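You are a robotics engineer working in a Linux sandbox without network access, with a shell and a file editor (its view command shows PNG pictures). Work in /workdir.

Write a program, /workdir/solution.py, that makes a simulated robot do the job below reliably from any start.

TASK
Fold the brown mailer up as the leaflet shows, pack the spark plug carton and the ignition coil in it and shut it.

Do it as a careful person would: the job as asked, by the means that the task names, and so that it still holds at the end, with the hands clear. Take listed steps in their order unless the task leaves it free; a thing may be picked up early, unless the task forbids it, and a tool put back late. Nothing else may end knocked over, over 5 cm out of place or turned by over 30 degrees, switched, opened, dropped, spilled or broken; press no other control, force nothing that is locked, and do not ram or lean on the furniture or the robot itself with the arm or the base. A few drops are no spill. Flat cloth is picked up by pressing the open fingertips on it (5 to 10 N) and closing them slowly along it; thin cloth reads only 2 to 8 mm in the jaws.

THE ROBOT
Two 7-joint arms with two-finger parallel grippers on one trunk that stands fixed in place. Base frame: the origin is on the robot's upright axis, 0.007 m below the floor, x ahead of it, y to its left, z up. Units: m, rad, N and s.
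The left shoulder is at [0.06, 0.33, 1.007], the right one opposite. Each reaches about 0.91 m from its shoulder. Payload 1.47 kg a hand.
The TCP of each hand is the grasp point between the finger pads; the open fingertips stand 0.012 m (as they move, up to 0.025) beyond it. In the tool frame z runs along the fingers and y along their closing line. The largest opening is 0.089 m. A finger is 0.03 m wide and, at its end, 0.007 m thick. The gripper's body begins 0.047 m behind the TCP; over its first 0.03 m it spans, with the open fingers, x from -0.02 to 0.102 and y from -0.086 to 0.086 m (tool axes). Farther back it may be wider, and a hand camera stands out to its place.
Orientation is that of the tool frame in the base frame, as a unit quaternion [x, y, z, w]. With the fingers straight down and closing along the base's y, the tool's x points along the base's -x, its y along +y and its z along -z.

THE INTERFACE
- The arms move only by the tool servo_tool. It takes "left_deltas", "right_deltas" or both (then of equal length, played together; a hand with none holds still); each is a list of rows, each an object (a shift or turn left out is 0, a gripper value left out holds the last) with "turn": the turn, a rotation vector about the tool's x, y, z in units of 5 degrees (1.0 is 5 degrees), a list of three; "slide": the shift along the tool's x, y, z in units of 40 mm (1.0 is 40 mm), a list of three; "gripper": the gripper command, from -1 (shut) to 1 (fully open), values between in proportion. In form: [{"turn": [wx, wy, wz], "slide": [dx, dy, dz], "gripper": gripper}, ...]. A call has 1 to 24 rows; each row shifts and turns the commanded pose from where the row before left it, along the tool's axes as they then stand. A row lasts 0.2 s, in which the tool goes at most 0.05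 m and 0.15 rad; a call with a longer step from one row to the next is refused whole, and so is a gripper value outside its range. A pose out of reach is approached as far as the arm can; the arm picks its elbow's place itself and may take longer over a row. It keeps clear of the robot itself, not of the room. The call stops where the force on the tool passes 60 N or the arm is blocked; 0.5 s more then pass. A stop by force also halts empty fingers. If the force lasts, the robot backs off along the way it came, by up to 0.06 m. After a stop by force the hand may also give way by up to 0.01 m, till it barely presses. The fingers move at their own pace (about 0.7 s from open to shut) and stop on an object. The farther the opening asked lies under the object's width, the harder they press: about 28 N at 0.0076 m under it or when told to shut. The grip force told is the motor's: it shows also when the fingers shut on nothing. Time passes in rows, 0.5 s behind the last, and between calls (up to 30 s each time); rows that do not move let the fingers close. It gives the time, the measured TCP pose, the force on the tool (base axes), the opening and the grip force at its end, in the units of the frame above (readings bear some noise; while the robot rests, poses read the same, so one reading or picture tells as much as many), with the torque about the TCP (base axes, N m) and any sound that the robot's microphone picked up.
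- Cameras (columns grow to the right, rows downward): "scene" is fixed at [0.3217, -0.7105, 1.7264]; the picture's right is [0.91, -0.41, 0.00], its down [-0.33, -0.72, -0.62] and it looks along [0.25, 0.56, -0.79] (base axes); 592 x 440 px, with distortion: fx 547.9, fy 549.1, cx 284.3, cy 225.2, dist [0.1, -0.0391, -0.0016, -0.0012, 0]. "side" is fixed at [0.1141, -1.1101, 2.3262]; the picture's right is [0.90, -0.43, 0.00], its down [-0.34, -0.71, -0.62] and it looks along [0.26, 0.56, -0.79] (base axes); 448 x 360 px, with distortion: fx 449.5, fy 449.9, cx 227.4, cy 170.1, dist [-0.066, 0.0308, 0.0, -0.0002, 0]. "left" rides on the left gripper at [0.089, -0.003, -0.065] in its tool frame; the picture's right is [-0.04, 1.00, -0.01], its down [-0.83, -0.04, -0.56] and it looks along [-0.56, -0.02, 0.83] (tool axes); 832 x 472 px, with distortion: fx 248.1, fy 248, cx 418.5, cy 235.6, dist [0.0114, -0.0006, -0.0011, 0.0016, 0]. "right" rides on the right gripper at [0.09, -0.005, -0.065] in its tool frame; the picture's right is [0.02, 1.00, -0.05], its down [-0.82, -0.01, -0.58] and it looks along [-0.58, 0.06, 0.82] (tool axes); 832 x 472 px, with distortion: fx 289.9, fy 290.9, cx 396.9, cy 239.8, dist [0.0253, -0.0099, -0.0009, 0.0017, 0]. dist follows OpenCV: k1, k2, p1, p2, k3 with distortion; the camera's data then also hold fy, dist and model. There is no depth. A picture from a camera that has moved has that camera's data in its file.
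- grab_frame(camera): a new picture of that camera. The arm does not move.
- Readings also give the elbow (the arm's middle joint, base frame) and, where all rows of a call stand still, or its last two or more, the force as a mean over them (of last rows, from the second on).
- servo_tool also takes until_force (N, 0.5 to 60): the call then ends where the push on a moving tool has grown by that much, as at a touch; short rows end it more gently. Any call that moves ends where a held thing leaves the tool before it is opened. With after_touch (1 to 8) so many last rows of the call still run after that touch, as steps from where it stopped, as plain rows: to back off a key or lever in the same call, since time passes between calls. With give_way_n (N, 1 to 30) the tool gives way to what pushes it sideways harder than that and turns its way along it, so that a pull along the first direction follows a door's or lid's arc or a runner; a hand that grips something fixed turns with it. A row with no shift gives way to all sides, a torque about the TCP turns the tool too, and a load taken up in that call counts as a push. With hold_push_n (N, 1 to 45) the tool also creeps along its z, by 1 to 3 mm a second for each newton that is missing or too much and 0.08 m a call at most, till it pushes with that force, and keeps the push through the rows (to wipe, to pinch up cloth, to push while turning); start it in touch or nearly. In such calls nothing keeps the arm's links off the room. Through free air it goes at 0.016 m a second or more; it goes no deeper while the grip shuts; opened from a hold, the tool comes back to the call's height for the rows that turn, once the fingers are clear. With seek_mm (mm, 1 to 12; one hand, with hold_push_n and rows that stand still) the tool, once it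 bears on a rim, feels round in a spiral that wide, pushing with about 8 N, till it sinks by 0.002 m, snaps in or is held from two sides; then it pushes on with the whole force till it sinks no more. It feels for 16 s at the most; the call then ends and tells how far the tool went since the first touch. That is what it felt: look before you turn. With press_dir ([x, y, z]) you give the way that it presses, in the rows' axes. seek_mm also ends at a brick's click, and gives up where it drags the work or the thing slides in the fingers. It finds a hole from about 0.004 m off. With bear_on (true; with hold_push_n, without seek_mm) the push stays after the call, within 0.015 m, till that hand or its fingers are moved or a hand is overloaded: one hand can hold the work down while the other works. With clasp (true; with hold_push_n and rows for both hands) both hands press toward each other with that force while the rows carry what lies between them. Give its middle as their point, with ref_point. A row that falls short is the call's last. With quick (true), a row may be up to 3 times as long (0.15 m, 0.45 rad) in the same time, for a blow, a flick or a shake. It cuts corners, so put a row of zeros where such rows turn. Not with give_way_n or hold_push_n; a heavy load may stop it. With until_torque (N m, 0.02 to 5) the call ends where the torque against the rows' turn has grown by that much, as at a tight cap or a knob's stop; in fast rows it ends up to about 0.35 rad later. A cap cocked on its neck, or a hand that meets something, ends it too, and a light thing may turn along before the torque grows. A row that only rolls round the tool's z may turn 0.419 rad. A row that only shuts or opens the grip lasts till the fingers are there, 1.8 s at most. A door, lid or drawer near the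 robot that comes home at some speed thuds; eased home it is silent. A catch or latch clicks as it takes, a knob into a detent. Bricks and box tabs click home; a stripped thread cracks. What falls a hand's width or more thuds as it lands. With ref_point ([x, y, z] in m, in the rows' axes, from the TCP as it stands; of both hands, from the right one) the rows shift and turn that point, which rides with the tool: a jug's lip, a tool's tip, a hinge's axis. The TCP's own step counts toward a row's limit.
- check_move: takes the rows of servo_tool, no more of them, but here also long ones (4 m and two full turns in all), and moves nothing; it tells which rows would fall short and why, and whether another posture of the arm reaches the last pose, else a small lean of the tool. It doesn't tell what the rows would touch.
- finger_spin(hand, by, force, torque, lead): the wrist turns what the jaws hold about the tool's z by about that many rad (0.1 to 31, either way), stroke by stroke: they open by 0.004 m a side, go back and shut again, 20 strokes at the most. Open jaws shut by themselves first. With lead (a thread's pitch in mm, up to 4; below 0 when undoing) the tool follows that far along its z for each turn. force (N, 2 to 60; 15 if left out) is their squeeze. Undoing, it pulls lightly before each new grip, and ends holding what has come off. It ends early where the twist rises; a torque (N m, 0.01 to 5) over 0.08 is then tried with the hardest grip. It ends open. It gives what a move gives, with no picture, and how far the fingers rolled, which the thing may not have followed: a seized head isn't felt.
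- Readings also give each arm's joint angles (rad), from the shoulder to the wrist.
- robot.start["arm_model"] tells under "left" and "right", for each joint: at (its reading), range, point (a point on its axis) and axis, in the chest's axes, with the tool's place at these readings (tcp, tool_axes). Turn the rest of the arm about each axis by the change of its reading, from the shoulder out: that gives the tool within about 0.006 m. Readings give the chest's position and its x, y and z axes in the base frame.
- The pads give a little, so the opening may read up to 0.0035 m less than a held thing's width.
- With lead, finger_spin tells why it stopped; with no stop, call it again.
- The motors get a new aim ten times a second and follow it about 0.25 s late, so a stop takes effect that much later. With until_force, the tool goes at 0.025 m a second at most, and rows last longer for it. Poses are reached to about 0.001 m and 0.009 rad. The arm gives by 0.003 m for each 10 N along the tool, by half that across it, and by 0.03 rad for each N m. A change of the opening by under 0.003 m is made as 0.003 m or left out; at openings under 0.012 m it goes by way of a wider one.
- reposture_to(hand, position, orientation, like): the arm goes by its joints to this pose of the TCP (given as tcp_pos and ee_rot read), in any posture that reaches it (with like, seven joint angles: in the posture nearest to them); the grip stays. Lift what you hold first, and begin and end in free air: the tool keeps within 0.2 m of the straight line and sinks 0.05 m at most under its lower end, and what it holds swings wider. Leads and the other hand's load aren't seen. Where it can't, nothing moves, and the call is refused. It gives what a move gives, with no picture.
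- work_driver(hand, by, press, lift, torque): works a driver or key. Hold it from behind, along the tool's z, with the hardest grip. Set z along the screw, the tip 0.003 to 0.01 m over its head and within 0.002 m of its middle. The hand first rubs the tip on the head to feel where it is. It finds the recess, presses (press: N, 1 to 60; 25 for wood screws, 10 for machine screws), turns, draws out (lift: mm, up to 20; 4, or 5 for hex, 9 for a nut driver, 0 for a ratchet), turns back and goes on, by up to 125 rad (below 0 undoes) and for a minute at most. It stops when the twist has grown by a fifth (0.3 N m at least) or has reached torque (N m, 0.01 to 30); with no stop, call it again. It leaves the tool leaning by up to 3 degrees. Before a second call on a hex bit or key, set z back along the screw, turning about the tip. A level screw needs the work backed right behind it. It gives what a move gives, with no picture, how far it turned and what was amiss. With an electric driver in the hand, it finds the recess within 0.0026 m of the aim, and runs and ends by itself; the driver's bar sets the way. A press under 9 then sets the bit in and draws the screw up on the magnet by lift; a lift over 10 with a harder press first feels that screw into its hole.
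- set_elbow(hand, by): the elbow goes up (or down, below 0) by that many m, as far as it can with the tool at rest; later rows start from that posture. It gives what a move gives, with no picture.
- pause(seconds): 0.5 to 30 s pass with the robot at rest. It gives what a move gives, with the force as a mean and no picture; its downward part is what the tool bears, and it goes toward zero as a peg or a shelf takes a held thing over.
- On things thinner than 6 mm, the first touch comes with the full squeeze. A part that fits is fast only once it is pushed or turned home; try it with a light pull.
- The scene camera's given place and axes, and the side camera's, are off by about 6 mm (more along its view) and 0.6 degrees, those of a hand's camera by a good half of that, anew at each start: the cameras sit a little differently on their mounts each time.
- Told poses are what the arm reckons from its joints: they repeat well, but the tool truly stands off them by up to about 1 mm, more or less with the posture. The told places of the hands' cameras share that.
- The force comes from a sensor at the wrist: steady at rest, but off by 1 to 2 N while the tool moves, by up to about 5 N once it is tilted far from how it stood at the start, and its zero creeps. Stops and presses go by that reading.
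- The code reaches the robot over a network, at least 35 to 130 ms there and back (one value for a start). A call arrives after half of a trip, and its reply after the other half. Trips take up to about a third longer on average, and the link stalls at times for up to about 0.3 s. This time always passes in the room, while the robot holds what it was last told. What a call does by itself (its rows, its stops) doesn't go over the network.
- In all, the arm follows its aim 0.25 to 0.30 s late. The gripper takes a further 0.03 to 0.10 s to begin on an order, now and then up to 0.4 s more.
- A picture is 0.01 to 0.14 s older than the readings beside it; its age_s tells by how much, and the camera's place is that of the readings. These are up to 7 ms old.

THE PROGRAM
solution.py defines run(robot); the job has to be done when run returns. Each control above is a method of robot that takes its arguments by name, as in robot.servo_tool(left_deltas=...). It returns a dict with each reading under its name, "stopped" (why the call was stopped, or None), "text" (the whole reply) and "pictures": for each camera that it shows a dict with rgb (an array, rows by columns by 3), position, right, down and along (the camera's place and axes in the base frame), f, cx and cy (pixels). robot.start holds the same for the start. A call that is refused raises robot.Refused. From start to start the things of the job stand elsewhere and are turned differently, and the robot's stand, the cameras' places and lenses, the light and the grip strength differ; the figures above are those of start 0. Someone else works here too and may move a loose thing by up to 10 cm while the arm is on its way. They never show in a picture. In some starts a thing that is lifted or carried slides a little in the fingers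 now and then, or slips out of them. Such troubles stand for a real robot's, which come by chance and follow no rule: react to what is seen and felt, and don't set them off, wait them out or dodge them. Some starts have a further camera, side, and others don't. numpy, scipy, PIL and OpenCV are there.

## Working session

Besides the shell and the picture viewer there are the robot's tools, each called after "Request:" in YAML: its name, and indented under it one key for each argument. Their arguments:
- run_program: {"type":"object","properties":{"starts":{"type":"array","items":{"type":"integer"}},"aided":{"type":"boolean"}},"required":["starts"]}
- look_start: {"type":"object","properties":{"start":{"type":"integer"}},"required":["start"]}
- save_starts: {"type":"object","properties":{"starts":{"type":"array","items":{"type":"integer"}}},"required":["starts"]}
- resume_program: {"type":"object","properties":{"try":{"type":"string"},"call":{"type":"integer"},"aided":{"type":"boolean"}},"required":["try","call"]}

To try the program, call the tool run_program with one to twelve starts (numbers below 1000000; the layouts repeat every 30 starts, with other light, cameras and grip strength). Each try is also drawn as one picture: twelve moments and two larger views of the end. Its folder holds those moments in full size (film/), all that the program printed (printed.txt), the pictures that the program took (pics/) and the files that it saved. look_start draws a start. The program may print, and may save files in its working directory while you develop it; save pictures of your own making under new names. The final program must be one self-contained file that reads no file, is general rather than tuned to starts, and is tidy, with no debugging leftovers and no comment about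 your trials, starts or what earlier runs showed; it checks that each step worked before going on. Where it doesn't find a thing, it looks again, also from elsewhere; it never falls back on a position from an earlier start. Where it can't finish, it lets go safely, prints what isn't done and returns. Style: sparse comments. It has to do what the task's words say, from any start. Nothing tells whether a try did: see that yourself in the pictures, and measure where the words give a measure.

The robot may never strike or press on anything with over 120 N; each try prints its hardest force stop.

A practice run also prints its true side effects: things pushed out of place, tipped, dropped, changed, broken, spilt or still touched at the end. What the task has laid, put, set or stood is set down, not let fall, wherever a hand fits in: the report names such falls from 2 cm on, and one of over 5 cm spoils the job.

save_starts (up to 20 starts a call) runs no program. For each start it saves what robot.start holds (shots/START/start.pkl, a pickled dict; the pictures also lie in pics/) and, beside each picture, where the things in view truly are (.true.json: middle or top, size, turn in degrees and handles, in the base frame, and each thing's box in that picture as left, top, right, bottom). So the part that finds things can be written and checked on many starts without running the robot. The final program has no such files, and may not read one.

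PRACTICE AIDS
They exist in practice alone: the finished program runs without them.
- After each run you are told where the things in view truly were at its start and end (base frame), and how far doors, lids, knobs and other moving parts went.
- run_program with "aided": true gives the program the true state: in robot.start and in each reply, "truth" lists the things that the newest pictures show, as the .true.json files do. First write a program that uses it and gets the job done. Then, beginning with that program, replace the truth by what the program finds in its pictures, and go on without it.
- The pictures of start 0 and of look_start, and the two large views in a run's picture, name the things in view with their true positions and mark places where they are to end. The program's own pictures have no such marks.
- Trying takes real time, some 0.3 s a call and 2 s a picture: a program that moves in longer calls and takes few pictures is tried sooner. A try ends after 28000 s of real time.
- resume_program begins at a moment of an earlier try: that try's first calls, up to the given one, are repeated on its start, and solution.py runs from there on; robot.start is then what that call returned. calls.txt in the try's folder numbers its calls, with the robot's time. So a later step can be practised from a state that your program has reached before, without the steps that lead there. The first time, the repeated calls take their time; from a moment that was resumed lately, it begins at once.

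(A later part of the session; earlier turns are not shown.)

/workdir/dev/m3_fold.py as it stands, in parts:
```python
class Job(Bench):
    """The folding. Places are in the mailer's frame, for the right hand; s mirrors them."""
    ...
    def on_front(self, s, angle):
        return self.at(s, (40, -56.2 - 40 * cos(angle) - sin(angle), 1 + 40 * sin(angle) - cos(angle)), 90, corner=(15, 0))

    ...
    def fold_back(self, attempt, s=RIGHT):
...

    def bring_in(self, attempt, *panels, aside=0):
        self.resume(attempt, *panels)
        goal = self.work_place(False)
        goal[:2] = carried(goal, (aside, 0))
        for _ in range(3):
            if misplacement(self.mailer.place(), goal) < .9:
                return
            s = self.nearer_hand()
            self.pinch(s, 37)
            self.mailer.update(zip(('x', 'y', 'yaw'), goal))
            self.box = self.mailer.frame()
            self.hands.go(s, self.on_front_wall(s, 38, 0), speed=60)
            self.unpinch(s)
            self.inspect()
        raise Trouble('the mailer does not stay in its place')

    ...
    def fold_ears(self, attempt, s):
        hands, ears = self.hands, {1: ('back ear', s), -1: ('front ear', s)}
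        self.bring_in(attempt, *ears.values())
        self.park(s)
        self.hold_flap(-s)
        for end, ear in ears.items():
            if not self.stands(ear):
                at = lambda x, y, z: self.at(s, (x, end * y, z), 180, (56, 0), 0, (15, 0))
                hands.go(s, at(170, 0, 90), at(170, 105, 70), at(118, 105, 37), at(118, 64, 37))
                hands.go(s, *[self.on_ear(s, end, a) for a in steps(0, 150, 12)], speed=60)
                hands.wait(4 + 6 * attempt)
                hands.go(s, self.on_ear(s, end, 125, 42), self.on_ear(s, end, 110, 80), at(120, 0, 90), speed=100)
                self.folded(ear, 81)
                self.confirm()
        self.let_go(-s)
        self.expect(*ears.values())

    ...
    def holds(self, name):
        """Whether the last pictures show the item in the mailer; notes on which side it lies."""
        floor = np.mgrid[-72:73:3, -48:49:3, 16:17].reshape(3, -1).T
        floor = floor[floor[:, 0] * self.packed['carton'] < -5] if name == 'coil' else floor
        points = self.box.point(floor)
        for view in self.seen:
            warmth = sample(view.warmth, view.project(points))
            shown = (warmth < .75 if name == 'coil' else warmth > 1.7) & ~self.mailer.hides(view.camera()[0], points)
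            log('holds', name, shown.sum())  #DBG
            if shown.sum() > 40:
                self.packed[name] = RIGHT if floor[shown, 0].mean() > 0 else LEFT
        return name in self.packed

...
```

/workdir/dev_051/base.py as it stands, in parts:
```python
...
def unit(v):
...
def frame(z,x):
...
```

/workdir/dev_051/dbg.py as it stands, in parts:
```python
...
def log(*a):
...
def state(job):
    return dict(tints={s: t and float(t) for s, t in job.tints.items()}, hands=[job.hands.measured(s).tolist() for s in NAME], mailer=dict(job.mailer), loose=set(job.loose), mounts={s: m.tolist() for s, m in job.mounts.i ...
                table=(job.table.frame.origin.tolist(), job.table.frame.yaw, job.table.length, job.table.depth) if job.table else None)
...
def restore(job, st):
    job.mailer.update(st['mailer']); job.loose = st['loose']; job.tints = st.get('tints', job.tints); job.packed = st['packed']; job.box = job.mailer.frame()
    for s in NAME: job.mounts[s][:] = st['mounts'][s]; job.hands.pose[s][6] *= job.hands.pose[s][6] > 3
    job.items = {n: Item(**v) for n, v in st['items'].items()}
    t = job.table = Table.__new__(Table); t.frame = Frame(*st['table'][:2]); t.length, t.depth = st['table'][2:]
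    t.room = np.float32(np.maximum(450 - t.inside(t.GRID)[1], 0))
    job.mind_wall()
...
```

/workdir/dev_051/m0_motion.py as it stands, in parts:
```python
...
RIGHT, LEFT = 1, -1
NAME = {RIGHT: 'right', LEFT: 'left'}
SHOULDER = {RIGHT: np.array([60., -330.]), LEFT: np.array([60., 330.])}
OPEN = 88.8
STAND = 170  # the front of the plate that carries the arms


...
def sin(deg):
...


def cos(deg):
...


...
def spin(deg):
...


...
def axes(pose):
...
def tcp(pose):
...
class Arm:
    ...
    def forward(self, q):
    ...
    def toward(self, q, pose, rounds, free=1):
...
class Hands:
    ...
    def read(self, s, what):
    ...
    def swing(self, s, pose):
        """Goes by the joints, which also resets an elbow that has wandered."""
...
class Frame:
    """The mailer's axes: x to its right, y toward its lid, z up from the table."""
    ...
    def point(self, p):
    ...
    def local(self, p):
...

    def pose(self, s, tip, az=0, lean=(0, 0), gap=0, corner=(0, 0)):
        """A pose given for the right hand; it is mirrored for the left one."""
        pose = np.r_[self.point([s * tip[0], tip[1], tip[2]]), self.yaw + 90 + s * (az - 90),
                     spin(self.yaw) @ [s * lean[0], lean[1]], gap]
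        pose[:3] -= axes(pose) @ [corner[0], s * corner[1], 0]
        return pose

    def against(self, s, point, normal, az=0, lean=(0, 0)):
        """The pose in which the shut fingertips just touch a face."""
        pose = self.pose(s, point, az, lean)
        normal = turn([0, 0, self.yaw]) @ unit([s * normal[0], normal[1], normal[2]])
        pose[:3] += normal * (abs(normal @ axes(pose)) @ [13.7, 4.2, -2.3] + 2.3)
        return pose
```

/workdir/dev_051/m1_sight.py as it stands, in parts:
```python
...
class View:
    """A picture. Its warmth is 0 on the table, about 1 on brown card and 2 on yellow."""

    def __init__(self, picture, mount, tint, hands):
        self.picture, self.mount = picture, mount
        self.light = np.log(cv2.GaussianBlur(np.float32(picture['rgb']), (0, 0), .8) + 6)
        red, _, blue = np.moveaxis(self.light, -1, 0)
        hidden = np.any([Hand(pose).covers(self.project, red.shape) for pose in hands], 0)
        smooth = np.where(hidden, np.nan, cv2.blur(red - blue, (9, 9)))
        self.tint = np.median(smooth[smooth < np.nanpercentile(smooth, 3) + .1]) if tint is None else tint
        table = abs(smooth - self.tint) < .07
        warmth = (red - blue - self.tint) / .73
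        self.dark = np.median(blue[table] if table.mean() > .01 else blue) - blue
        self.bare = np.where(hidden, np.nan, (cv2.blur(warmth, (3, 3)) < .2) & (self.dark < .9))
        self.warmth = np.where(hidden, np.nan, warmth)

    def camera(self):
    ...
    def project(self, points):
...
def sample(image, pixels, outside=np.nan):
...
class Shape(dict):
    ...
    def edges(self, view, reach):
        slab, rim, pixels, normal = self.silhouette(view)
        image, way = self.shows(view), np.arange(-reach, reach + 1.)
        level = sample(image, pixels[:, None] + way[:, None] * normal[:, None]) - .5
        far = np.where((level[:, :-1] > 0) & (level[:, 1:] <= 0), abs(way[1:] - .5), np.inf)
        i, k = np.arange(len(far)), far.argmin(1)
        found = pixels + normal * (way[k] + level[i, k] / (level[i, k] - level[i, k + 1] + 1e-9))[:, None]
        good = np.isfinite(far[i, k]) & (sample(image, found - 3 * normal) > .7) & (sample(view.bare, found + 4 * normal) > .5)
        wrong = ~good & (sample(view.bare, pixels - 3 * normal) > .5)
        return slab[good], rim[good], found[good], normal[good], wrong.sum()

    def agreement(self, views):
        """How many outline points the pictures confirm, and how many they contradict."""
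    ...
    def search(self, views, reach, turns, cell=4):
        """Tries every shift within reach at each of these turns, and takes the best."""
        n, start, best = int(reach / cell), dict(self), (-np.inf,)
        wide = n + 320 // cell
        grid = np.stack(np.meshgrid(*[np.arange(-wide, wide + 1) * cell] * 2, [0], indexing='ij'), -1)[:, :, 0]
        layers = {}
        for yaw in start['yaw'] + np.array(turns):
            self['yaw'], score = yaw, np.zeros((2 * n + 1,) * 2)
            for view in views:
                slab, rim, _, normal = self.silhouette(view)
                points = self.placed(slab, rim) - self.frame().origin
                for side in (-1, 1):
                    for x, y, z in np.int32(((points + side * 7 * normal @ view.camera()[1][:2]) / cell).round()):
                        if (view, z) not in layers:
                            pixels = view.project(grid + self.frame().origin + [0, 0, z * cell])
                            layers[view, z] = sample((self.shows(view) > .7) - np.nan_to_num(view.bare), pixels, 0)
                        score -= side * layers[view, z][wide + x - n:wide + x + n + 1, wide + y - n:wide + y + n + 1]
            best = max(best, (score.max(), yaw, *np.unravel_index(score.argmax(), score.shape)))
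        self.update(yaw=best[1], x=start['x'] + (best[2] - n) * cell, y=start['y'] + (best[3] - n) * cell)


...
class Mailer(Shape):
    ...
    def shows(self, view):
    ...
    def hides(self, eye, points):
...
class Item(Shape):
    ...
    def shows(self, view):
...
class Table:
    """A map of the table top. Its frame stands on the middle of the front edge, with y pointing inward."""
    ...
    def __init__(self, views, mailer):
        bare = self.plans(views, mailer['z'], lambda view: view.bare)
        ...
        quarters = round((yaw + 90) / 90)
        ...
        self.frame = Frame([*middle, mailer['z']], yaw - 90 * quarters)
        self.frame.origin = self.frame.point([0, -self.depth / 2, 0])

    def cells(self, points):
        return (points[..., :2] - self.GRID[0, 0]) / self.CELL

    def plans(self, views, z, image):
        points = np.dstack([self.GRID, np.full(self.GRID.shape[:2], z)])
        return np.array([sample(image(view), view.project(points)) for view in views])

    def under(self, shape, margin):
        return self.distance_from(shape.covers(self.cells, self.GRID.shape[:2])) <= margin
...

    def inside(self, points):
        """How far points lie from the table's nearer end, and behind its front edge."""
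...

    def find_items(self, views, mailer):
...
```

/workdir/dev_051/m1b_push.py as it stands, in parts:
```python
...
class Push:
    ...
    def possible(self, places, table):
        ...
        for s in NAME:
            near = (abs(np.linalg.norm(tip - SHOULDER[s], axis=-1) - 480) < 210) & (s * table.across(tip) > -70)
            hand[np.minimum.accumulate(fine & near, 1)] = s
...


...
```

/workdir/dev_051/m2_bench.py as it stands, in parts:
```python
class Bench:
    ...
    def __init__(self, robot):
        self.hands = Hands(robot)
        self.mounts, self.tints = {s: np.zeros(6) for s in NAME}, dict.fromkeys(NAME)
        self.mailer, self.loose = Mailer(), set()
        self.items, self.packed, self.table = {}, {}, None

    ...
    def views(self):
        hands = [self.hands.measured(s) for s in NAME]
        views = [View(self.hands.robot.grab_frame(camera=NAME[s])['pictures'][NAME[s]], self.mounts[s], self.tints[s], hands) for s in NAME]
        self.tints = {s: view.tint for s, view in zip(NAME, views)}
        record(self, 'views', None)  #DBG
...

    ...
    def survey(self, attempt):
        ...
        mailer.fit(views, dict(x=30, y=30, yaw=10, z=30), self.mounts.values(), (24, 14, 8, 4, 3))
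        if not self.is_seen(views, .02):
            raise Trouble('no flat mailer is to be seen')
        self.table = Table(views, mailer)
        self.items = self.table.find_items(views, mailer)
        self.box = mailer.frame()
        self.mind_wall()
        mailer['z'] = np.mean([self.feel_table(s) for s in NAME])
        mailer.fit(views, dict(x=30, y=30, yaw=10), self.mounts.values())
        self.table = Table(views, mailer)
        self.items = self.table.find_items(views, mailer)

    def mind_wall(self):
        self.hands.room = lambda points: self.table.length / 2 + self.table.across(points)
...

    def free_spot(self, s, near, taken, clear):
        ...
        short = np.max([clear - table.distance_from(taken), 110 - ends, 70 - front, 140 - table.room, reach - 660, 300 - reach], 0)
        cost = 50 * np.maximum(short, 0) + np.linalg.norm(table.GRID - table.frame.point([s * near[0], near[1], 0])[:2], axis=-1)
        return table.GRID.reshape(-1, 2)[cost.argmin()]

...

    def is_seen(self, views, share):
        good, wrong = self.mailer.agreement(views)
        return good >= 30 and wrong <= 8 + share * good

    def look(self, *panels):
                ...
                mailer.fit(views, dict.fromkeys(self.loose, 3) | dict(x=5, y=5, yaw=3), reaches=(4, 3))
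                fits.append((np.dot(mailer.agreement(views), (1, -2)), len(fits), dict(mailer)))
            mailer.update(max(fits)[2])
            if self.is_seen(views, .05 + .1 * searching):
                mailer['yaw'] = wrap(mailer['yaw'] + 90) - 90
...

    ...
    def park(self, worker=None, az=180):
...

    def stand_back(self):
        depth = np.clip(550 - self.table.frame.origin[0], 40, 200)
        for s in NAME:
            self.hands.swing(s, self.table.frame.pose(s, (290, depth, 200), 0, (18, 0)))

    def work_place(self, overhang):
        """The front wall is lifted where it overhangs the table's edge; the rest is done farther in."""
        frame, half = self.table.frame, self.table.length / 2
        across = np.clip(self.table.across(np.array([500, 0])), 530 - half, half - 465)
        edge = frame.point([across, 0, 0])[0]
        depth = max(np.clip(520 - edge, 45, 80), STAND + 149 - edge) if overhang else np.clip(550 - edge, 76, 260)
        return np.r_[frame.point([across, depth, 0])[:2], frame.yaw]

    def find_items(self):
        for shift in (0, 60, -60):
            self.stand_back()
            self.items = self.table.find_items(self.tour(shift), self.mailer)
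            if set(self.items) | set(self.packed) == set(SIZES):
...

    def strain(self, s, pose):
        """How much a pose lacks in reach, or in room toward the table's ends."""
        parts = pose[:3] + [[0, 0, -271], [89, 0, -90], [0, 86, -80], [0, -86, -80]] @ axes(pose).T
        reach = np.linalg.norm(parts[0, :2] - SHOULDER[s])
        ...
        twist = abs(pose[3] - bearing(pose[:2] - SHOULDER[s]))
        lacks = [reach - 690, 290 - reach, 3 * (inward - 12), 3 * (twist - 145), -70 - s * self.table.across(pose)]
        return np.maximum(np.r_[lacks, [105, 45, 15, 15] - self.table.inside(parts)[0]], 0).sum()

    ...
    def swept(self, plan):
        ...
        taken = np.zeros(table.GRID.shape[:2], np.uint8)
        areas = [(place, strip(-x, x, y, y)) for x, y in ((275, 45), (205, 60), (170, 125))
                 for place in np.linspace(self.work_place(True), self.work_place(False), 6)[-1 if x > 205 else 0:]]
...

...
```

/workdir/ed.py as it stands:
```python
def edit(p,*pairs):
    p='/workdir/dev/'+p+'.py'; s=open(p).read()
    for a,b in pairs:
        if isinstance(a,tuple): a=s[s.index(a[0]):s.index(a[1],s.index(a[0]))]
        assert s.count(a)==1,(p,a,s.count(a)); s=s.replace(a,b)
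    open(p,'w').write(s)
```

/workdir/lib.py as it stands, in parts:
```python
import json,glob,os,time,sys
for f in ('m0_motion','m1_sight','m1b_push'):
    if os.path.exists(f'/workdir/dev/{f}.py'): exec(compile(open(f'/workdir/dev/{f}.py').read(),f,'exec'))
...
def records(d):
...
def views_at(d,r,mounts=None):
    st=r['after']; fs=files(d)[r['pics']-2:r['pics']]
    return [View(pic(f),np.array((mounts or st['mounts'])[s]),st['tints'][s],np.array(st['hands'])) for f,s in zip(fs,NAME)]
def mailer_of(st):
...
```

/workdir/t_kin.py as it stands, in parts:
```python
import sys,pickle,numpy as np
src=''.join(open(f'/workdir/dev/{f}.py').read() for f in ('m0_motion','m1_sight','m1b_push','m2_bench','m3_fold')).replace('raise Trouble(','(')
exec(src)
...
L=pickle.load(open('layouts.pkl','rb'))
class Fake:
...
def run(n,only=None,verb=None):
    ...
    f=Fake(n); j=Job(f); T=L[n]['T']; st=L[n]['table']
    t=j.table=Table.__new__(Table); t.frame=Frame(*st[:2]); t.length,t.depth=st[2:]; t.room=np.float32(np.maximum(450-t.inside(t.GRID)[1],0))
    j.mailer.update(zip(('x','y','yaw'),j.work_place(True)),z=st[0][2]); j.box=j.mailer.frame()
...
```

View /tmp/m.png

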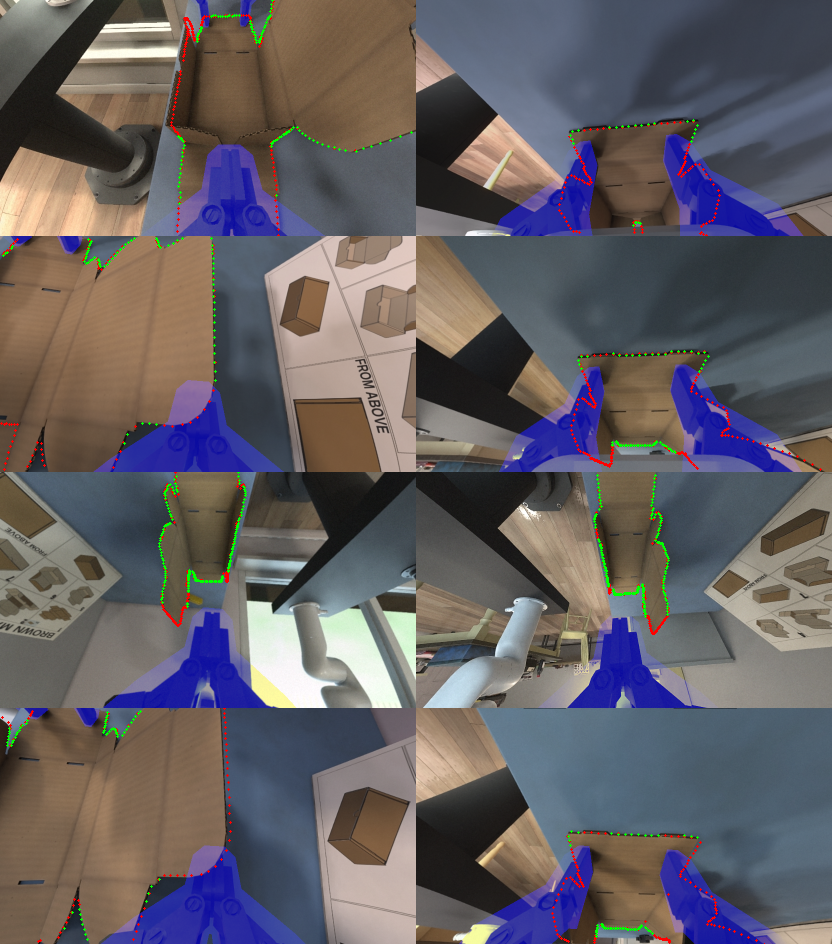

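```bash
cd /workdir && cat t_in.py; cat > t_warm.py <<'E'
from lib import *
for d in sorted(os.listdir('runs')):
    if d[:3] not in sys.argv[1:]: continue
    R=[r for r in records(d) if r['kind']=='look']
    r=R[0]; m=mailer_of(r['after']); out=[]
    P=m.frame().point(np.mgrid[-80:81:8,-100:260:8,2:3].reshape(3,-1).T)
    for v in views_at(d,r): out.append('%.2f/%.2f'%(v.tint,np.nanmedian(sample(v.warmth,v.project(P)))))
    # empty box
    E=[r for r in R if r['by']=='inspect' and r['after']['mailer']['outer',1]>80 and 'coil' not in r['after']['packed']]
    for r in E[:2]+E[-1:]:
        m=mailer_of(r['after']); floor=np.mgrid[-72:73:3,-48:49:3,16:17].reshape(3,-1).T
        side=R[-1]['after']['packed'].get('carton',1); P=m.frame().point(floor[floor[:,0]*side<-5]); Q=m.frame().point(floor)
        o=[]
        for v in views_at(d,r):
            w=sample(v.warmth,v.project(P))[~m.hides(v.camera()[0],P)]; y=sample(v.warmth,v.project(Q))[~m.hides(v.camera()[0],Q)]
            o.append('%.2f:%.2f'%(np.sort(w)[min(40,len(w)-1)],np.sort(y)[-40]))
        out.append('['+' '.join(o)+']')
    print(d[9:],*out)
E
python3 t_warm.py 051 053
```

```text
from lib import *
G0=np.mgrid[-72:73:3,-48:49:3,16:17].reshape(3,-1).T; G=G0
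for d in sys.argv[1:]:
  R=records(d); out=[d]
  for k in (8,9,10):
    i=[i for i,r in enumerate(R) if r['kind']=='stage' and r['k']==k][0]; r=R[i-1]; V=views_at(d,r); m=mailer_of(r['after']); P=m.frame().point(G)
    w=np.array([np.where(m.hides(v.camera()[0],P),np.nan,sample(cv2.blur(v.warmth.astype('f4'),(1,1)),v.project(P))) for v in V])
    out.append('| med %.1f Y %s G %s'%(np.nanmedian(w),(w>1.7).sum(1).tolist(),((w<.75)&(G[:,0]*r['after']['packed'].get('carton',1)<-5)).sum(1).tolist()))
  print(*out)
31 -0.47/1.06 -0.45/1.05 [1.09:1.28 1.05:1.28] [1.09:2.05 1.07:2.03] [0.64:2.04 0.60:2.02]
43 -0.41/1.25 -0.41/1.23 [1.30:1.41 1.20:1.45] [1.31:2.44 1.18:2.67] [0.66:2.42 0.66:2.68]
58 -0.33/1.00 -0.30/1.08
62 -0.27/0.93 -0.33/1.05 [0.97:1.12 0.78:1.30] [0.95:1.74 0.79:2.12] [0.50:1.67 0.52:2.15]
63 -0.24/0.99 -0.34/0.97 [1.03:1.20 0.78:1.12] [1.03:1.83 0.77:1.62] [0.46:1.64 0.52:1.62]
65 -0.22/1.14 -0.25/0.99 [1.05:1.29 0.97:1.08] [1.02:2.28 0.95:1.80] [0.46:2.34 0.45:1.80]
74 -0.34/1.05 -0.34/1.23 [1.08:1.21 0.99:1.44] [1.05:2.12 0.95:2.86] [0.57:2.06 0.68:2.92]
76 -0.31/1.15 -0.49/1.17 [1.24:1.40 1.07:1.41] [1.24:2.19 1.06:2.32] [0.66:2.09 0.68:2.26]
80 -0.39/1.15 -0.40/1.31 [1.21:1.35 1.11:1.50] [1.23:2.32 1.11:2.63] [0.61:2.28 0.65:2.61]
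101 -0.39/1.01 -0.30/1.02 [0.91:1.14 0.74:1.14] [0.93:2.16 0.75:2.13] [0.28:2.07 0.39:2.11]
102 -0.34/0.98 -0.26/0.94 [0.92:1.19 0.68:1.06] [0.95:2.37 0.68:2.04] [0.39:2.44 0.41:2.03]
105 -0.34/1.12 -0.41/1.24 [1.04:1.37 1.10:1.52] [1.02:2.10 1.09:2.96] [0.55:2.04 0.68:3.01]
107 -0.30/1.07 -0.25/0.89 [1.03:1.29 0.92:1.08] [1.04:1.31 0.93:1.07] [0.51:1.86 0.43:1.55]
108 -0.27/0.96 -0.22/0.87 [1.01:1.26 0.90:1.14] [1.02:2.36 0.90:2.19] [0.42:2.36 0.46:2.20]
109 -0.37/1.06 -0.45/0.89 [1.08:1.19 0.78:0.99] [1.06:2.43 0.80:1.99] [0.57:2.32 0.51:1.96]
114 -0.15/0.91 -0.29/1.00 [0.88:1.06 0.89:1.16] [0.86:1.78 0.90:2.21] [0.36:1.82 0.50:2.20]
115 -0.29/1.09 -0.21/0.98 [1.13:1.28 0.80:1.11] [1.13:2.70 0.81:2.29] [0.52:2.60 0.53:2.23]
118 -0.31/0.94 -0.21/0.93 [0.90:1.12 0.98:1.10] [0.90:1.11 0.96:1.11] [0.43:1.83 0.44:1.94]
96 -0.34/0.87 -0.28/0.94 [0.85:1.01 0.77:1.06] [0.85:1.75 0.77:1.90] [0.39:1.72 0.45:1.92]
98 -0.37/1.02 -0.26/1.01 [0.93:1.08 0.91:1.06] [0.95:2.02 0.90:2.04] [0.39:1.97 0.45:2.01]
99 -0.45/1.14 -0.33/1.15 [1.19:1.34 1.10:1.40] [1.19:2.92 1.10:3.22] [0.58:2.90 0.65:3.17]
```

```bash
cd /workdir && python3 - <<'E'
from ed import edit
edit('m1_sight',
("def __init__(self, picture, mount, tint, hands):","def __init__(self, picture, mount, tint, span, hands):"),
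("(red - blue - self.tint) / .73","(red - blue - self.tint) / span"),
("(sample(image, found - 3 * normal) > .7)","(sample(image, found - 3 * normal) > .6)"),
("(self.shows(view) > .7)","(self.shows(view) > .65)"),
)
edit('m2_bench',
("        self.mounts, self.tints = {s: np.zeros(6) for s in NAME}, dict.fromkeys(NAME)\n",
 "        self.mounts = {s: np.zeros(6) for s in NAME}\n        self.tints, self.spans = dict.fromkeys(NAME), dict.fromkeys(NAME, .73)\n"),
(("        views = [View(self.hands.robot","        self.tints = {s: view"),
"""        pictures = {s: self.hands.robot.grab_frame(camera=NAME[s])['pictures'][NAME[s]] for s in NAME}
        views = [View(pictures[s], self.mounts[s], self.tints[s], self.spans[s], hands) for s in NAME]
"""),
("""        self.table = Table(views, mailer)
        self.items = self.table.find_items(views, mailer)
        self.box = mailer.frame()
""","""        self.box = mailer.frame()
        self.learn_colour(views)
        self.table = Table(views, mailer)
        self.items = self.table.find_items(views, mailer)
"""),
("    def mind_wall(self):","""    def learn_colour(self, views):
        card = self.box.point(np.mgrid[-70:71:10, -100:251:10, 2:3].reshape(3, -1).T)
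        for s in NAME:
            own = views[s == LEFT::2]
            level = np.nanmedian([sample(view.warmth, view.project(card)) for view in own])
            if level > .5:
                self.spans[s] *= level
                for view in own:
                    view.warmth /= level

    def mind_wall(self):"""),
("if not self.is_seen(views, .02):","if not self.is_seen(views, 100, .04):"),
("def is_seen(self, views, share):","def is_seen(self, views, least, share):"),
("good >= 30 and wrong","good >= least and wrong"),
("fits.append((np.dot(mailer.agreement(views), (1, -2)), len(fits)","fits.append((np.dot(mailer.agreement(views), (1, -2)) - 15 * searching, len(fits)"),
("if self.is_seen(views, .05 + .1 * searching):","if self.is_seen(views, 30 - 22 * searching, .05 + .2 * searching):"),
)
edit('m3_fold',
(("        for view in self.seen:\n            warmth","        return name in self.packed"),
"""        warmth = np.array([sample(view.warmth, view.project(points)) for view in self.seen])
        hidden = np.array([self.mailer.hides(view.camera()[0], points) for view in self.seen])
        shown = (warmth < .7 if name == 'coil' else warmth > 1.47) & ~hidden
        log('holds', name, shown.sum(1))  #DBG
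        if shown.sum() > 90:
            self.packed[name] = RIGHT if (shown @ floor[:, 0]).sum() > 0 else LEFT
"""))
edit('dbg',("return dict(tints=","return dict(spans={s: float(t) for s, t in job.spans.items()}, tints="),("job.packed = st['packed'];","job.spans = st.get('spans', job.spans); job.packed = st['packed'];"))
E
sed -i "s/st\['tints'\]\[s\],np.array/st['tints'][s],st.get('spans',{}).get(s,.73),np.array/" lib.py
cat > t_warm.py <<'E'
from lib import *
for d in sorted(os.listdir('runs')):
    if d[:3] not in sys.argv[1:]: continue
    R=[r for r in records(d) if r['kind']=='look']
    r=R[0]; m=mailer_of(r['after']); out=[]
    P=m.frame().point(np.mgrid[-80:81:8,-100:260:8,2:3].reshape(3,-1).T)
    g=[np.nanmedian(sample(v.warmth,v.project(P))) for v in views_at(d,r)]
    E=[r for r in R if r['by']=='inspect' and r['after']['mailer']['outer',1]>80 and 'coil' not in r['after']['packed']]
    for r in E[:1]+E[-2:]:
        m=mailer_of(r['after']); floor=np.mgrid[-72:73:3,-48:49:3,16:17].reshape(3,-1).T
        side=R[-1]['after']['packed'].get('carton',1); P=m.frame().point(floor[floor[:,0]*side<-5]); Q=m.frame().point(floor)
        c=y=0
        for v,k in zip(views_at(d,r),g):
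            c+=(sample(v.warmth/k,v.project(P))[~m.hides(v.camera()[0],P)]<.7).sum(); y+=(sample(v.warmth/k,v.project(Q))[~m.hides(v.camera()[0],Q)]>1.47).sum()
        out.append('Y%d G%d'%(y,c))
    print(d[9:],' | '.join(out))
E
python3 t_warm.py 051 053 | paste - - 
```

```text
31 Y0 G0 | Y650 G0 | Y673 G245	43 Y0 G0 | Y653 G0 | Y570 G378
58 	62 Y0 G20 | Y688 G15 | Y703 G437
63 Y0 G1 | Y426 G6 | Y355 G407	65 Y0 G0 | Y592 G0 | Y517 G456
74 Y0 G3 | Y846 G11 | Y838 G467	76 Y0 G0 | Y579 G0 | Y534 G272
80 Y0 G0 | Y696 G0 | Y740 G334	101 Y0 G13 | Y785 G4 | Y774 G519
102 Y0 G18 | Y846 G19 | Y863 G484	105 Y0 G1 | Y617 G0 | Y561 G366
107 Y0 G0 | Y413 G0 | Y301 G386	108 Y0 G0 | Y715 G0 | Y734 G293
109 Y0 G0 | Y814 G0 | Y789 G348	114 Y0 G0 | Y691 G0 | Y664 G447
115 Y0 G0 | Y732 G1 | Y736 G358	118 Y0 G0 | Y660 G4 | Y589 G392
96 Y0 G0 | Y671 G1 | Y641 G414	98 Y0 G0 | Y859 G0 | Y807 G534
99 Y0 G0 | Y1006 G0 | Y986 G266	
```

```bash
cd /workdir; cat > t_k23.py <<'E'
import sys; A=sys.argv[1:]; sys.argv=sys.argv[:1]
import t_kin as K, numpy as np
from t_kin import *
note=Fake.note
def note2(s,h,*a):
    note(s,h,*a)
    if h==RIGHT:
        P=s.F.local(s.pts[h]); d=np.linalg.norm(np.maximum(np.c_[584-P[:,0],123-P[:,1],P[:,2]-295],0),axis=1)-np.array([70,50,45,50,25])
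        s.m['wr']=max(s.cab if s.m['wr']>-999 and hasattr(s,'cab') else -999,780-d.min()); s.cab=s.m['wr']
reset=Fake.reset
def reset2(s): reset(s); s.cab=-999
Fake.note=note2; Fake.reset=reset2
K.L[23]['T']={k:v for k,v in K.L[23]['T'].items() if 'coil' not in k}
Job.fold_back.__defaults__=(LEFT,)
Job.stand_back=lambda s:s.park()
for a in A:
    ac,d,yaw=map(float,a.split(','))
    def wp(self,over):
        f=self.table.frame; rel=f.yaw-yaw
        return np.r_[f.point([ac,110*cos(rel)+48*sin(rel)-55 if over else d,0])[:2],yaw]
    Job.work_place=wp; print(a,end=' -> '); run(23)
E
(python3 t_k23.py 100,110,-73 150,110,-73 200,110,-73 > /tmp/a.txt &) ; python3 t_k23.py 100,135,-82 150,135,-82 150,90,-65 | cut -c1-330; sleep 5; cut -c1-330 /tmp/a.txt
```

```text
100,135,-82 -> 23 t543 err 6:423 | dq 6:1.35
150,135,-82 -> 23 t543 err 4:6 6:70 | dq 6:0.98
150,90,-65 -> 23 t572 j7 4:3.05 10:3.05 | err 4:2493 10:1199 11:347 | dq 4:6 10:6 11:1.25
100,110,-73 -> 23 t545 err 4:286 | dq 4:1.34
150,110,-73 -> 23 t562 j7 4:3.05 | err 4:1760 11:8 | dq 4:6
200,110,-73 -> 23 t544 err 4:211 10:283 11:191 | dq 4:1.20 11:1.30
```

```bash
cd /workdir && (python3 t_k23.py 190,135,-82 190,125,-82 220,135,-84 > /tmp/a.txt &) ; python3 t_k23.py 190,145,-88 150,120,-82 190,115,-86 | cut -c1-330; sleep 5; cut -c1-330 /tmp/a.txt; python3 - <<'E'
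import sys; sys.argv=['x']
from t_kin import *
f=Fake(23); a=f.arm[1]
print(np.round(a.points*1000),np.round(a.range,2).tolist())
for lean in ((0,0),(0,28),(-10,0),(-30,0),(0,55),(20,50)):
  for z in (760,850):
    q=np.array([0,.3,0,1.6,0,1.2,0]); last=None
    for x in range(600,1000,4):
        p=np.r_[x,-330,z,0,lean,0]; q=a.toward(q,p,30)
        if np.linalg.norm(a.forward(q)[0]*1000-tcp(p))>1.5 or (q<a.range[:,0]).any() or (q>a.range[:,1]).any(): break
        last=x-60,round(np.linalg.norm((p[:3]-271*axes(p)[:,2])[:2]-SHOULDER[1])),np.round(q,2).tolist()
    print(lean,z,last)
E
```

```text
190,145,-88 -> 23 t543 err 6:369 | dq 6:0.96
150,120,-82 -> 23 t542 
190,115,-86 -> 23 t540 
190,135,-82 -> 23 t545 err 4:34 6:34
190,125,-82 -> 23 t543 err 4:19
220,135,-84 -> 23 t545 err 4:35 6:612 | dq 6:0.90
[[  60. -330. 1007.]
 [  60. -330. 1007.]
 [   9. -244. 1282.]
 [  57. -260. 1296.]
 [ 380. -397. 1267.]
 [ 380. -397. 1267.]
 [ 448. -430. 1170.]] [[-3.05, 3.05], [-2.02, 2.06], [-3.05, 3.05], [-0.05, 3.16], [-3.05, 3.05], [-1.66, 3.11], [-3.05, 3.05]]
(0, 0) 760 (724, 724, [-0.0, 1.3, -0.0, 0.51, -0.0, 1.33, -0.0])
(0, 0) 850 (716, 716, [-0.0, 1.21, -0.0, 0.41, -0.0, 1.52, -0.0])
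(0, 28) 760 (712, 723, [0.19, 1.32, -0.08, 0.53, -0.41, 1.39, 0.26])
(0, 28) 850 (708, 719, [0.19, 1.23, -0.08, 0.44, -0.41, 1.55, 0.19])
(-10, 0) 760 (772, 725, [-0.0, 1.38, -0.0, 0.4, 0.0, 1.18, -0.0])
(-10, 0) 850 (764, 717, [-0.0, 1.21, -0.0, 0.47, -0.0, 1.29, -0.0])
(-30, 0) 760 (848, 712, [-0.0, 1.42, -0.0, 0.5, 0.0, 0.7, -0.0])
(-30, 0) 850 (848, 712, [-0.0, 1.26, -0.0, 0.53, 0.0, 0.83, -0.0])
(0, 55) 760 (684, 719, [0.39, 1.52, -0.41, 0.39, -0.49, 1.58, 0.38])
(0, 55) 850 (688, 723, [0.38, 1.38, -0.33, 0.39, -0.59, 1.67, 0.3])
(20, 50) 760 (600, 711, [0.34, 1.43, -0.13, 0.47, -0.59, 1.85, 0.3])
(20, 50) 850 (604, 715, [0.39, 1.36, -0.38, 0.39, -0.41, 1.96, 0.14])
```

```bash
cd /workdir && cp -r dev dev_053 && python3 - <<'E'
from ed import edit
edit('m0_motion',
(('        """A pose given for the right hand; it is mirrored','    def against'),
'''        """A pose given for the right hand and mirrored for the left one; at full stretch it leans toward the shoulder."""
        pose = np.r_[self.point([s * tip[0], tip[1], tip[2]]), self.yaw + 90 + s * (az - 90),
                     spin(self.yaw) @ [s * lean[0], lean[1]], gap]
        wrist = (pose[:3] - axes(pose) @ [corner, 0, WRIST])[:2] - SHOULDER[s]
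        pose[4:6] -= unit(wrist) * np.clip((np.linalg.norm(wrist) - 702) / 4, 0, 12)
        pose[:3] -= corner * axes(pose)[:, 0]
        return pose

'''),
("gap=0, corner=(0, 0)):","gap=0, corner=0):"),
("OPEN = 88.8\n","OPEN = 88.8\nWRIST = 271  # behind the fingertips\n"))
edit('m1_sight',
("""        self.frame.origin = self.frame.point([0, -self.depth / 2, 0])
""","""        self.frame.origin = self.frame.point([0, -self.depth / 2, 0])
        self.site = self.choose_site()

    def choose_site(self):
        \"\"\"The spot on the front edge to work at; it is square to the robot where the table stands far askew.\"\"\"
        skew = self.frame.yaw + 90
        skew *= abs(skew) > 15
        across = np.clip(self.across(np.array([500, 0])), 530 * cos(skew) - self.length / 2, self.length / 2 - 465 * cos(skew))
        return Frame(self.frame.point([across, 0, 0]), self.frame.yaw - skew)
"""),
("    def inside(self, points):","""    def rightward(self, points):
        return (points[..., :2] - self.site.origin[:2]) @ spin(self.site.yaw)[:, 0]

    def inside(self, points):"""))
edit('m1b_push',("s * table.across(tip) > -70","s * table.rightward(tip) > -70"))
edit('m2_bench',
("table.frame.point([s * near[0], near[1], 0])","table.site.point([s * near[0], near[1], 0])"),
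(("    def stand_back(self):","    def find_items(self):"),
'''    def stand_back(self):
        site = self.table.site
        for s in NAME:
            self.hands.swing(s, site.pose(s, (290, np.clip(550 - site.origin[0], 40, 200), 200), 0, (18, 0)))

    def work_place(self, overhang, held_side=0):
        """The front wall is lifted where it overhangs the table's edge; the rest is done farther in."""
        table, edge = self.table, self.table.site.origin
        ahead = lambda x, y: -table.across(table.site.point([x, y, 0]), 1)
        if overhang:
            depth = ahead(48, -110.6) - min(np.clip(edge[0] - 409, 31, 66), edge[0] - STAND - 38)
        else:
            supported = ahead(90, -56), ahead(-90, -56), ahead(190 * held_side, -48)
            depth = max(np.clip(550 - edge[0], 76, 260), max(supported) + 17)
        return np.r_[edge[:2] + depth * spin(table.frame.yaw)[:, 1], table.site.yaw]

'''),
("[[0, 0, -271],","[[0, 0, -WRIST],"),
("-70 - s * self.table.across(pose)","-70 - s * self.table.rightward(pose)"),
("((275, 45), (205, 60), (170, 125))","((275, 45), (205, 60), (170, 125), (140, 500))"))
edit('m3_fold',
("    def bring_in(self, attempt, *panels, aside=0):","    def bring_in(self, attempt, *panels, aside=0, held_side=0):"),
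("goal = self.work_place(False)","goal = self.work_place(False, held_side)"),
("self.bring_in(attempt, *ears.values())","self.bring_in(attempt, *ears.values(), held_side=-s)"))
edit('dbg',("t.length, t.depth = st['table'][2:]","t.length, t.depth = st['table'][2:]; t.site = t.choose_site()"))
import re
p='dev/m3_fold.py'; s=open(p).read()
s,n=re.subn(r"(gap|\), \d+|span - 4\.6), \((-?1[45]|15 \* corner), 0\)\)",r"\1, \2)",s); s=s.replace("corner=(15, 0)","corner=15"); open(p,'w').write(s); print(n)
E
grep -nE "\(-?1[45], 0\)" dev/m3_fold.py dev/m2_bench.py | cut -c1-170; sed -i 's/t.length,t.depth=st\[2:\];/t.length,t.depth=st[2:]; t.site=t.choose_site();/' t_kin.py; (python3 t_kin.py $(seq 0 14) > /tmp/a.txt &); python3 t_kin.py $(seq 15 29) | cut -c1-200 | paste - - - ; sleep 8; cut -c1-200 /tmp/a.txt | paste - - -; cat t_plan.py
```

```text
17
dev/m3_fold.py:83:        self.hold(-s, 45, 14, (14, 0), 35)
dev/m3_fold.py:101:        x, lean = np.interp(angle, (22, 70, 98, 120), (68, 58, 58, 42)), np.interp(angle, (22, 70), (-14, 0))
dev/m3_fold.py:110:        self.hold(-s, 45, 14, (14, 0), 35)
dev/m3_fold.py:318:        return self.at(s, (x, y + 25, z - 2.3), 0, (15, 0), 44, 15)
dev/m3_fold.py:323:        over = lambda *tip: self.at(s, tip, 0, (15, 0), 44)
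from lib import *
from plan_view import things
out=[]
for s in map(int,sys.argv[1:]):
    T=things(s); t=time.time()
    V=[View(pic(f'shots/{s}/pics/000_{h}.png'),np.zeros(6)) for h in ('left','right','scene')]
    m=Mailer(x=550.,y=0.,z=742.,yaw=0.)
    m.search(V[:2],400,range(-180,180,5),6)
    m.fit(V,dict(x=30,y=30,yaw=10,z=10),[v.mount for v in V],(20,14,8,4,3))
    tb=Table(V,m); it=tb.find_items(V,m); t1=time.time()-t
    e=tb.frame.origin[0]
    goal=np.r_[tb.frame.point([0,np.clip(520-e,45,84),0])[:2],tb.frame.yaw]
    P=plan_pushes(np.array([m['x'],m['y'],m['yaw']]),goal,tb)
    print(s,tb.frame.origin[:2].round(),round(tb.frame.yaw),round(tb.length),[(n[:3],*np.round(np.r_[np.array([i['x'],i['y']])-np.array(T[k]['centre'][:2])*1000,wrap(2*(i['yaw']-T[k]['yaw']))/2]).astype(int).tolist()) for n,i in it.items() for k in T if k.endswith(n)],len(P),'%.2f'%misplacement(P[-1][2][-1],goal) if P else '-','%.1f %.1f'%(t1,time.time()-t))Traceback (most recent call last):
  File "/workdir/t_kin.py", line 77, in <module>
    run(int(a.split(':')[0]),verb=int(a.split(':')[1]) if ':' in a else None)
    ~~~^^^^^^^^^^^^^^^^^^^^^^^^^^^^^^^^^^^^^^^^^^^^^^^^^^^^^^^^^^^^^^^^^^^^^^
  File "/workdir/t_kin.py", line 69, in run
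    else: stage(0)
          ~~~~~^^^
  File "<string>", line 1128, in fold_back
  File "<string>", line 696, in at
  File "<string>", line 252, in pose
TypeError: 'int' object is not subscriptable
Traceback (most recent call last):
  File "/workdir/t_kin.py", line 77, in <module>
    run(int(a.split(':')[0]),verb=int(a.split(':')[1]) if ':' in a else None)
    ~~~^^^^^^^^^^^^^^^^^^^^^^^^^^^^^^^^^^^^^^^^^^^^^^^^^^^^^^^^^^^^^^^^^^^^^^
  File "/workdir/t_kin.py", line 69, in run
    else: stage(0)
          ~~~~~^^^
  File "<string>", line 1128, in fold_back
  File "<string>", line 696, in at
  File "<string>", line 252, in pose
TypeError: 'int' object is not subscriptable
```

```bash
cd /workdir && sed -i 's/(60, 125, 50), 90, 15)/(60, 125, 50), 90, (15, 0))/; s/(220, 125, 110), 90, 15)/(220, 125, 110), 90, (15, 0))/' dev/m3_fold.py; diff dev_053/m3_fold.py dev/m3_fold.py | grep '^>' | sed 's/.*\(.\{60\}\)$/\1/'; (python3 t_kin.py $(seq 0 14) > /tmp/a.txt &); python3 t_kin.py $(seq 15 29) | cut -c1-200 | paste - - - ; sleep 8; cut -c1-200 /tmp/a.txt | paste - - -
```

```text
      at = lambda z: self.at(s, (x, y, z), 0, lean, gap, 14)
adius * sin(angle) - 14 * cos(lean)), 90, (0, -lean), 0, 15)
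s, (55, -140, 60), 90, (0, -25), 0, 15), self.parked(s, 90))
in(angle), 1 + 40 * sin(angle) - cos(angle)), 90, corner=15)
 def bring_in(self, attempt, *panels, aside=0, held_side=0):
>         goal = self.work_place(False, held_side)
180 - swing, (lean * cos(swing), -lean * sin(swing)), 0, 15)
        self.bring_in(attempt, *ears.values(), held_side=-s)
da x, y, z: self.at(s, (x, end * y, z), 180, (56, 0), 0, 15)
>                        180, (lean, 0), 0, 15)
e = lambda z: self.at(s, (225, -15, z), 180, (50, 0), 0, 15)
e = lambda x, z: self.at(-s, (-x, 0, z), 0, (28, 0), 0, -15)
corner: self.at(s, (x, -4, z), 180, (55, 0), 0, 15 * corner)
 return self.at(s, (x, y + 25, z - 2.3), 0, (15, 0), 44, 15)
          (np.interp(angle, (20, 120), (45, 62)), 0), 0, 15)
 = lambda x, y: self.at(s, (x, y, 103), 180, (45, 0), 0, 15)
eturn self.at(s, (62, y, z), 0, (20, -lean), span - 4.6, 15)
         return self.at(s, (62, y, z), 0, (20, -12), 60, 15)
  pin = lambda *tip: self.at(-s, tip, 270, (0, -6), 50, -15)
15 t616 	16 t634 el 5:494	17 t626 
18 t593 	19 t596 	20 t638 
21 t607 	22 t611 el 0:505	23 t675 
24 t599 	25 t598 	26 t601 
27 t600 	28 t616 	29 t606 
0 t636 el 0:492	1 t601 	2 t623 
3 t638 el 8:500	4 t634 	5 t617 
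6 t604 	7 t604 	8 t599 el 5:490
9 t602 	10 t614 	11 t601 
12 t616 	13 t608 	14 t602 
```

```bash
cd /workdir && python3 mk.py x_all
```

```text
(no output)
```

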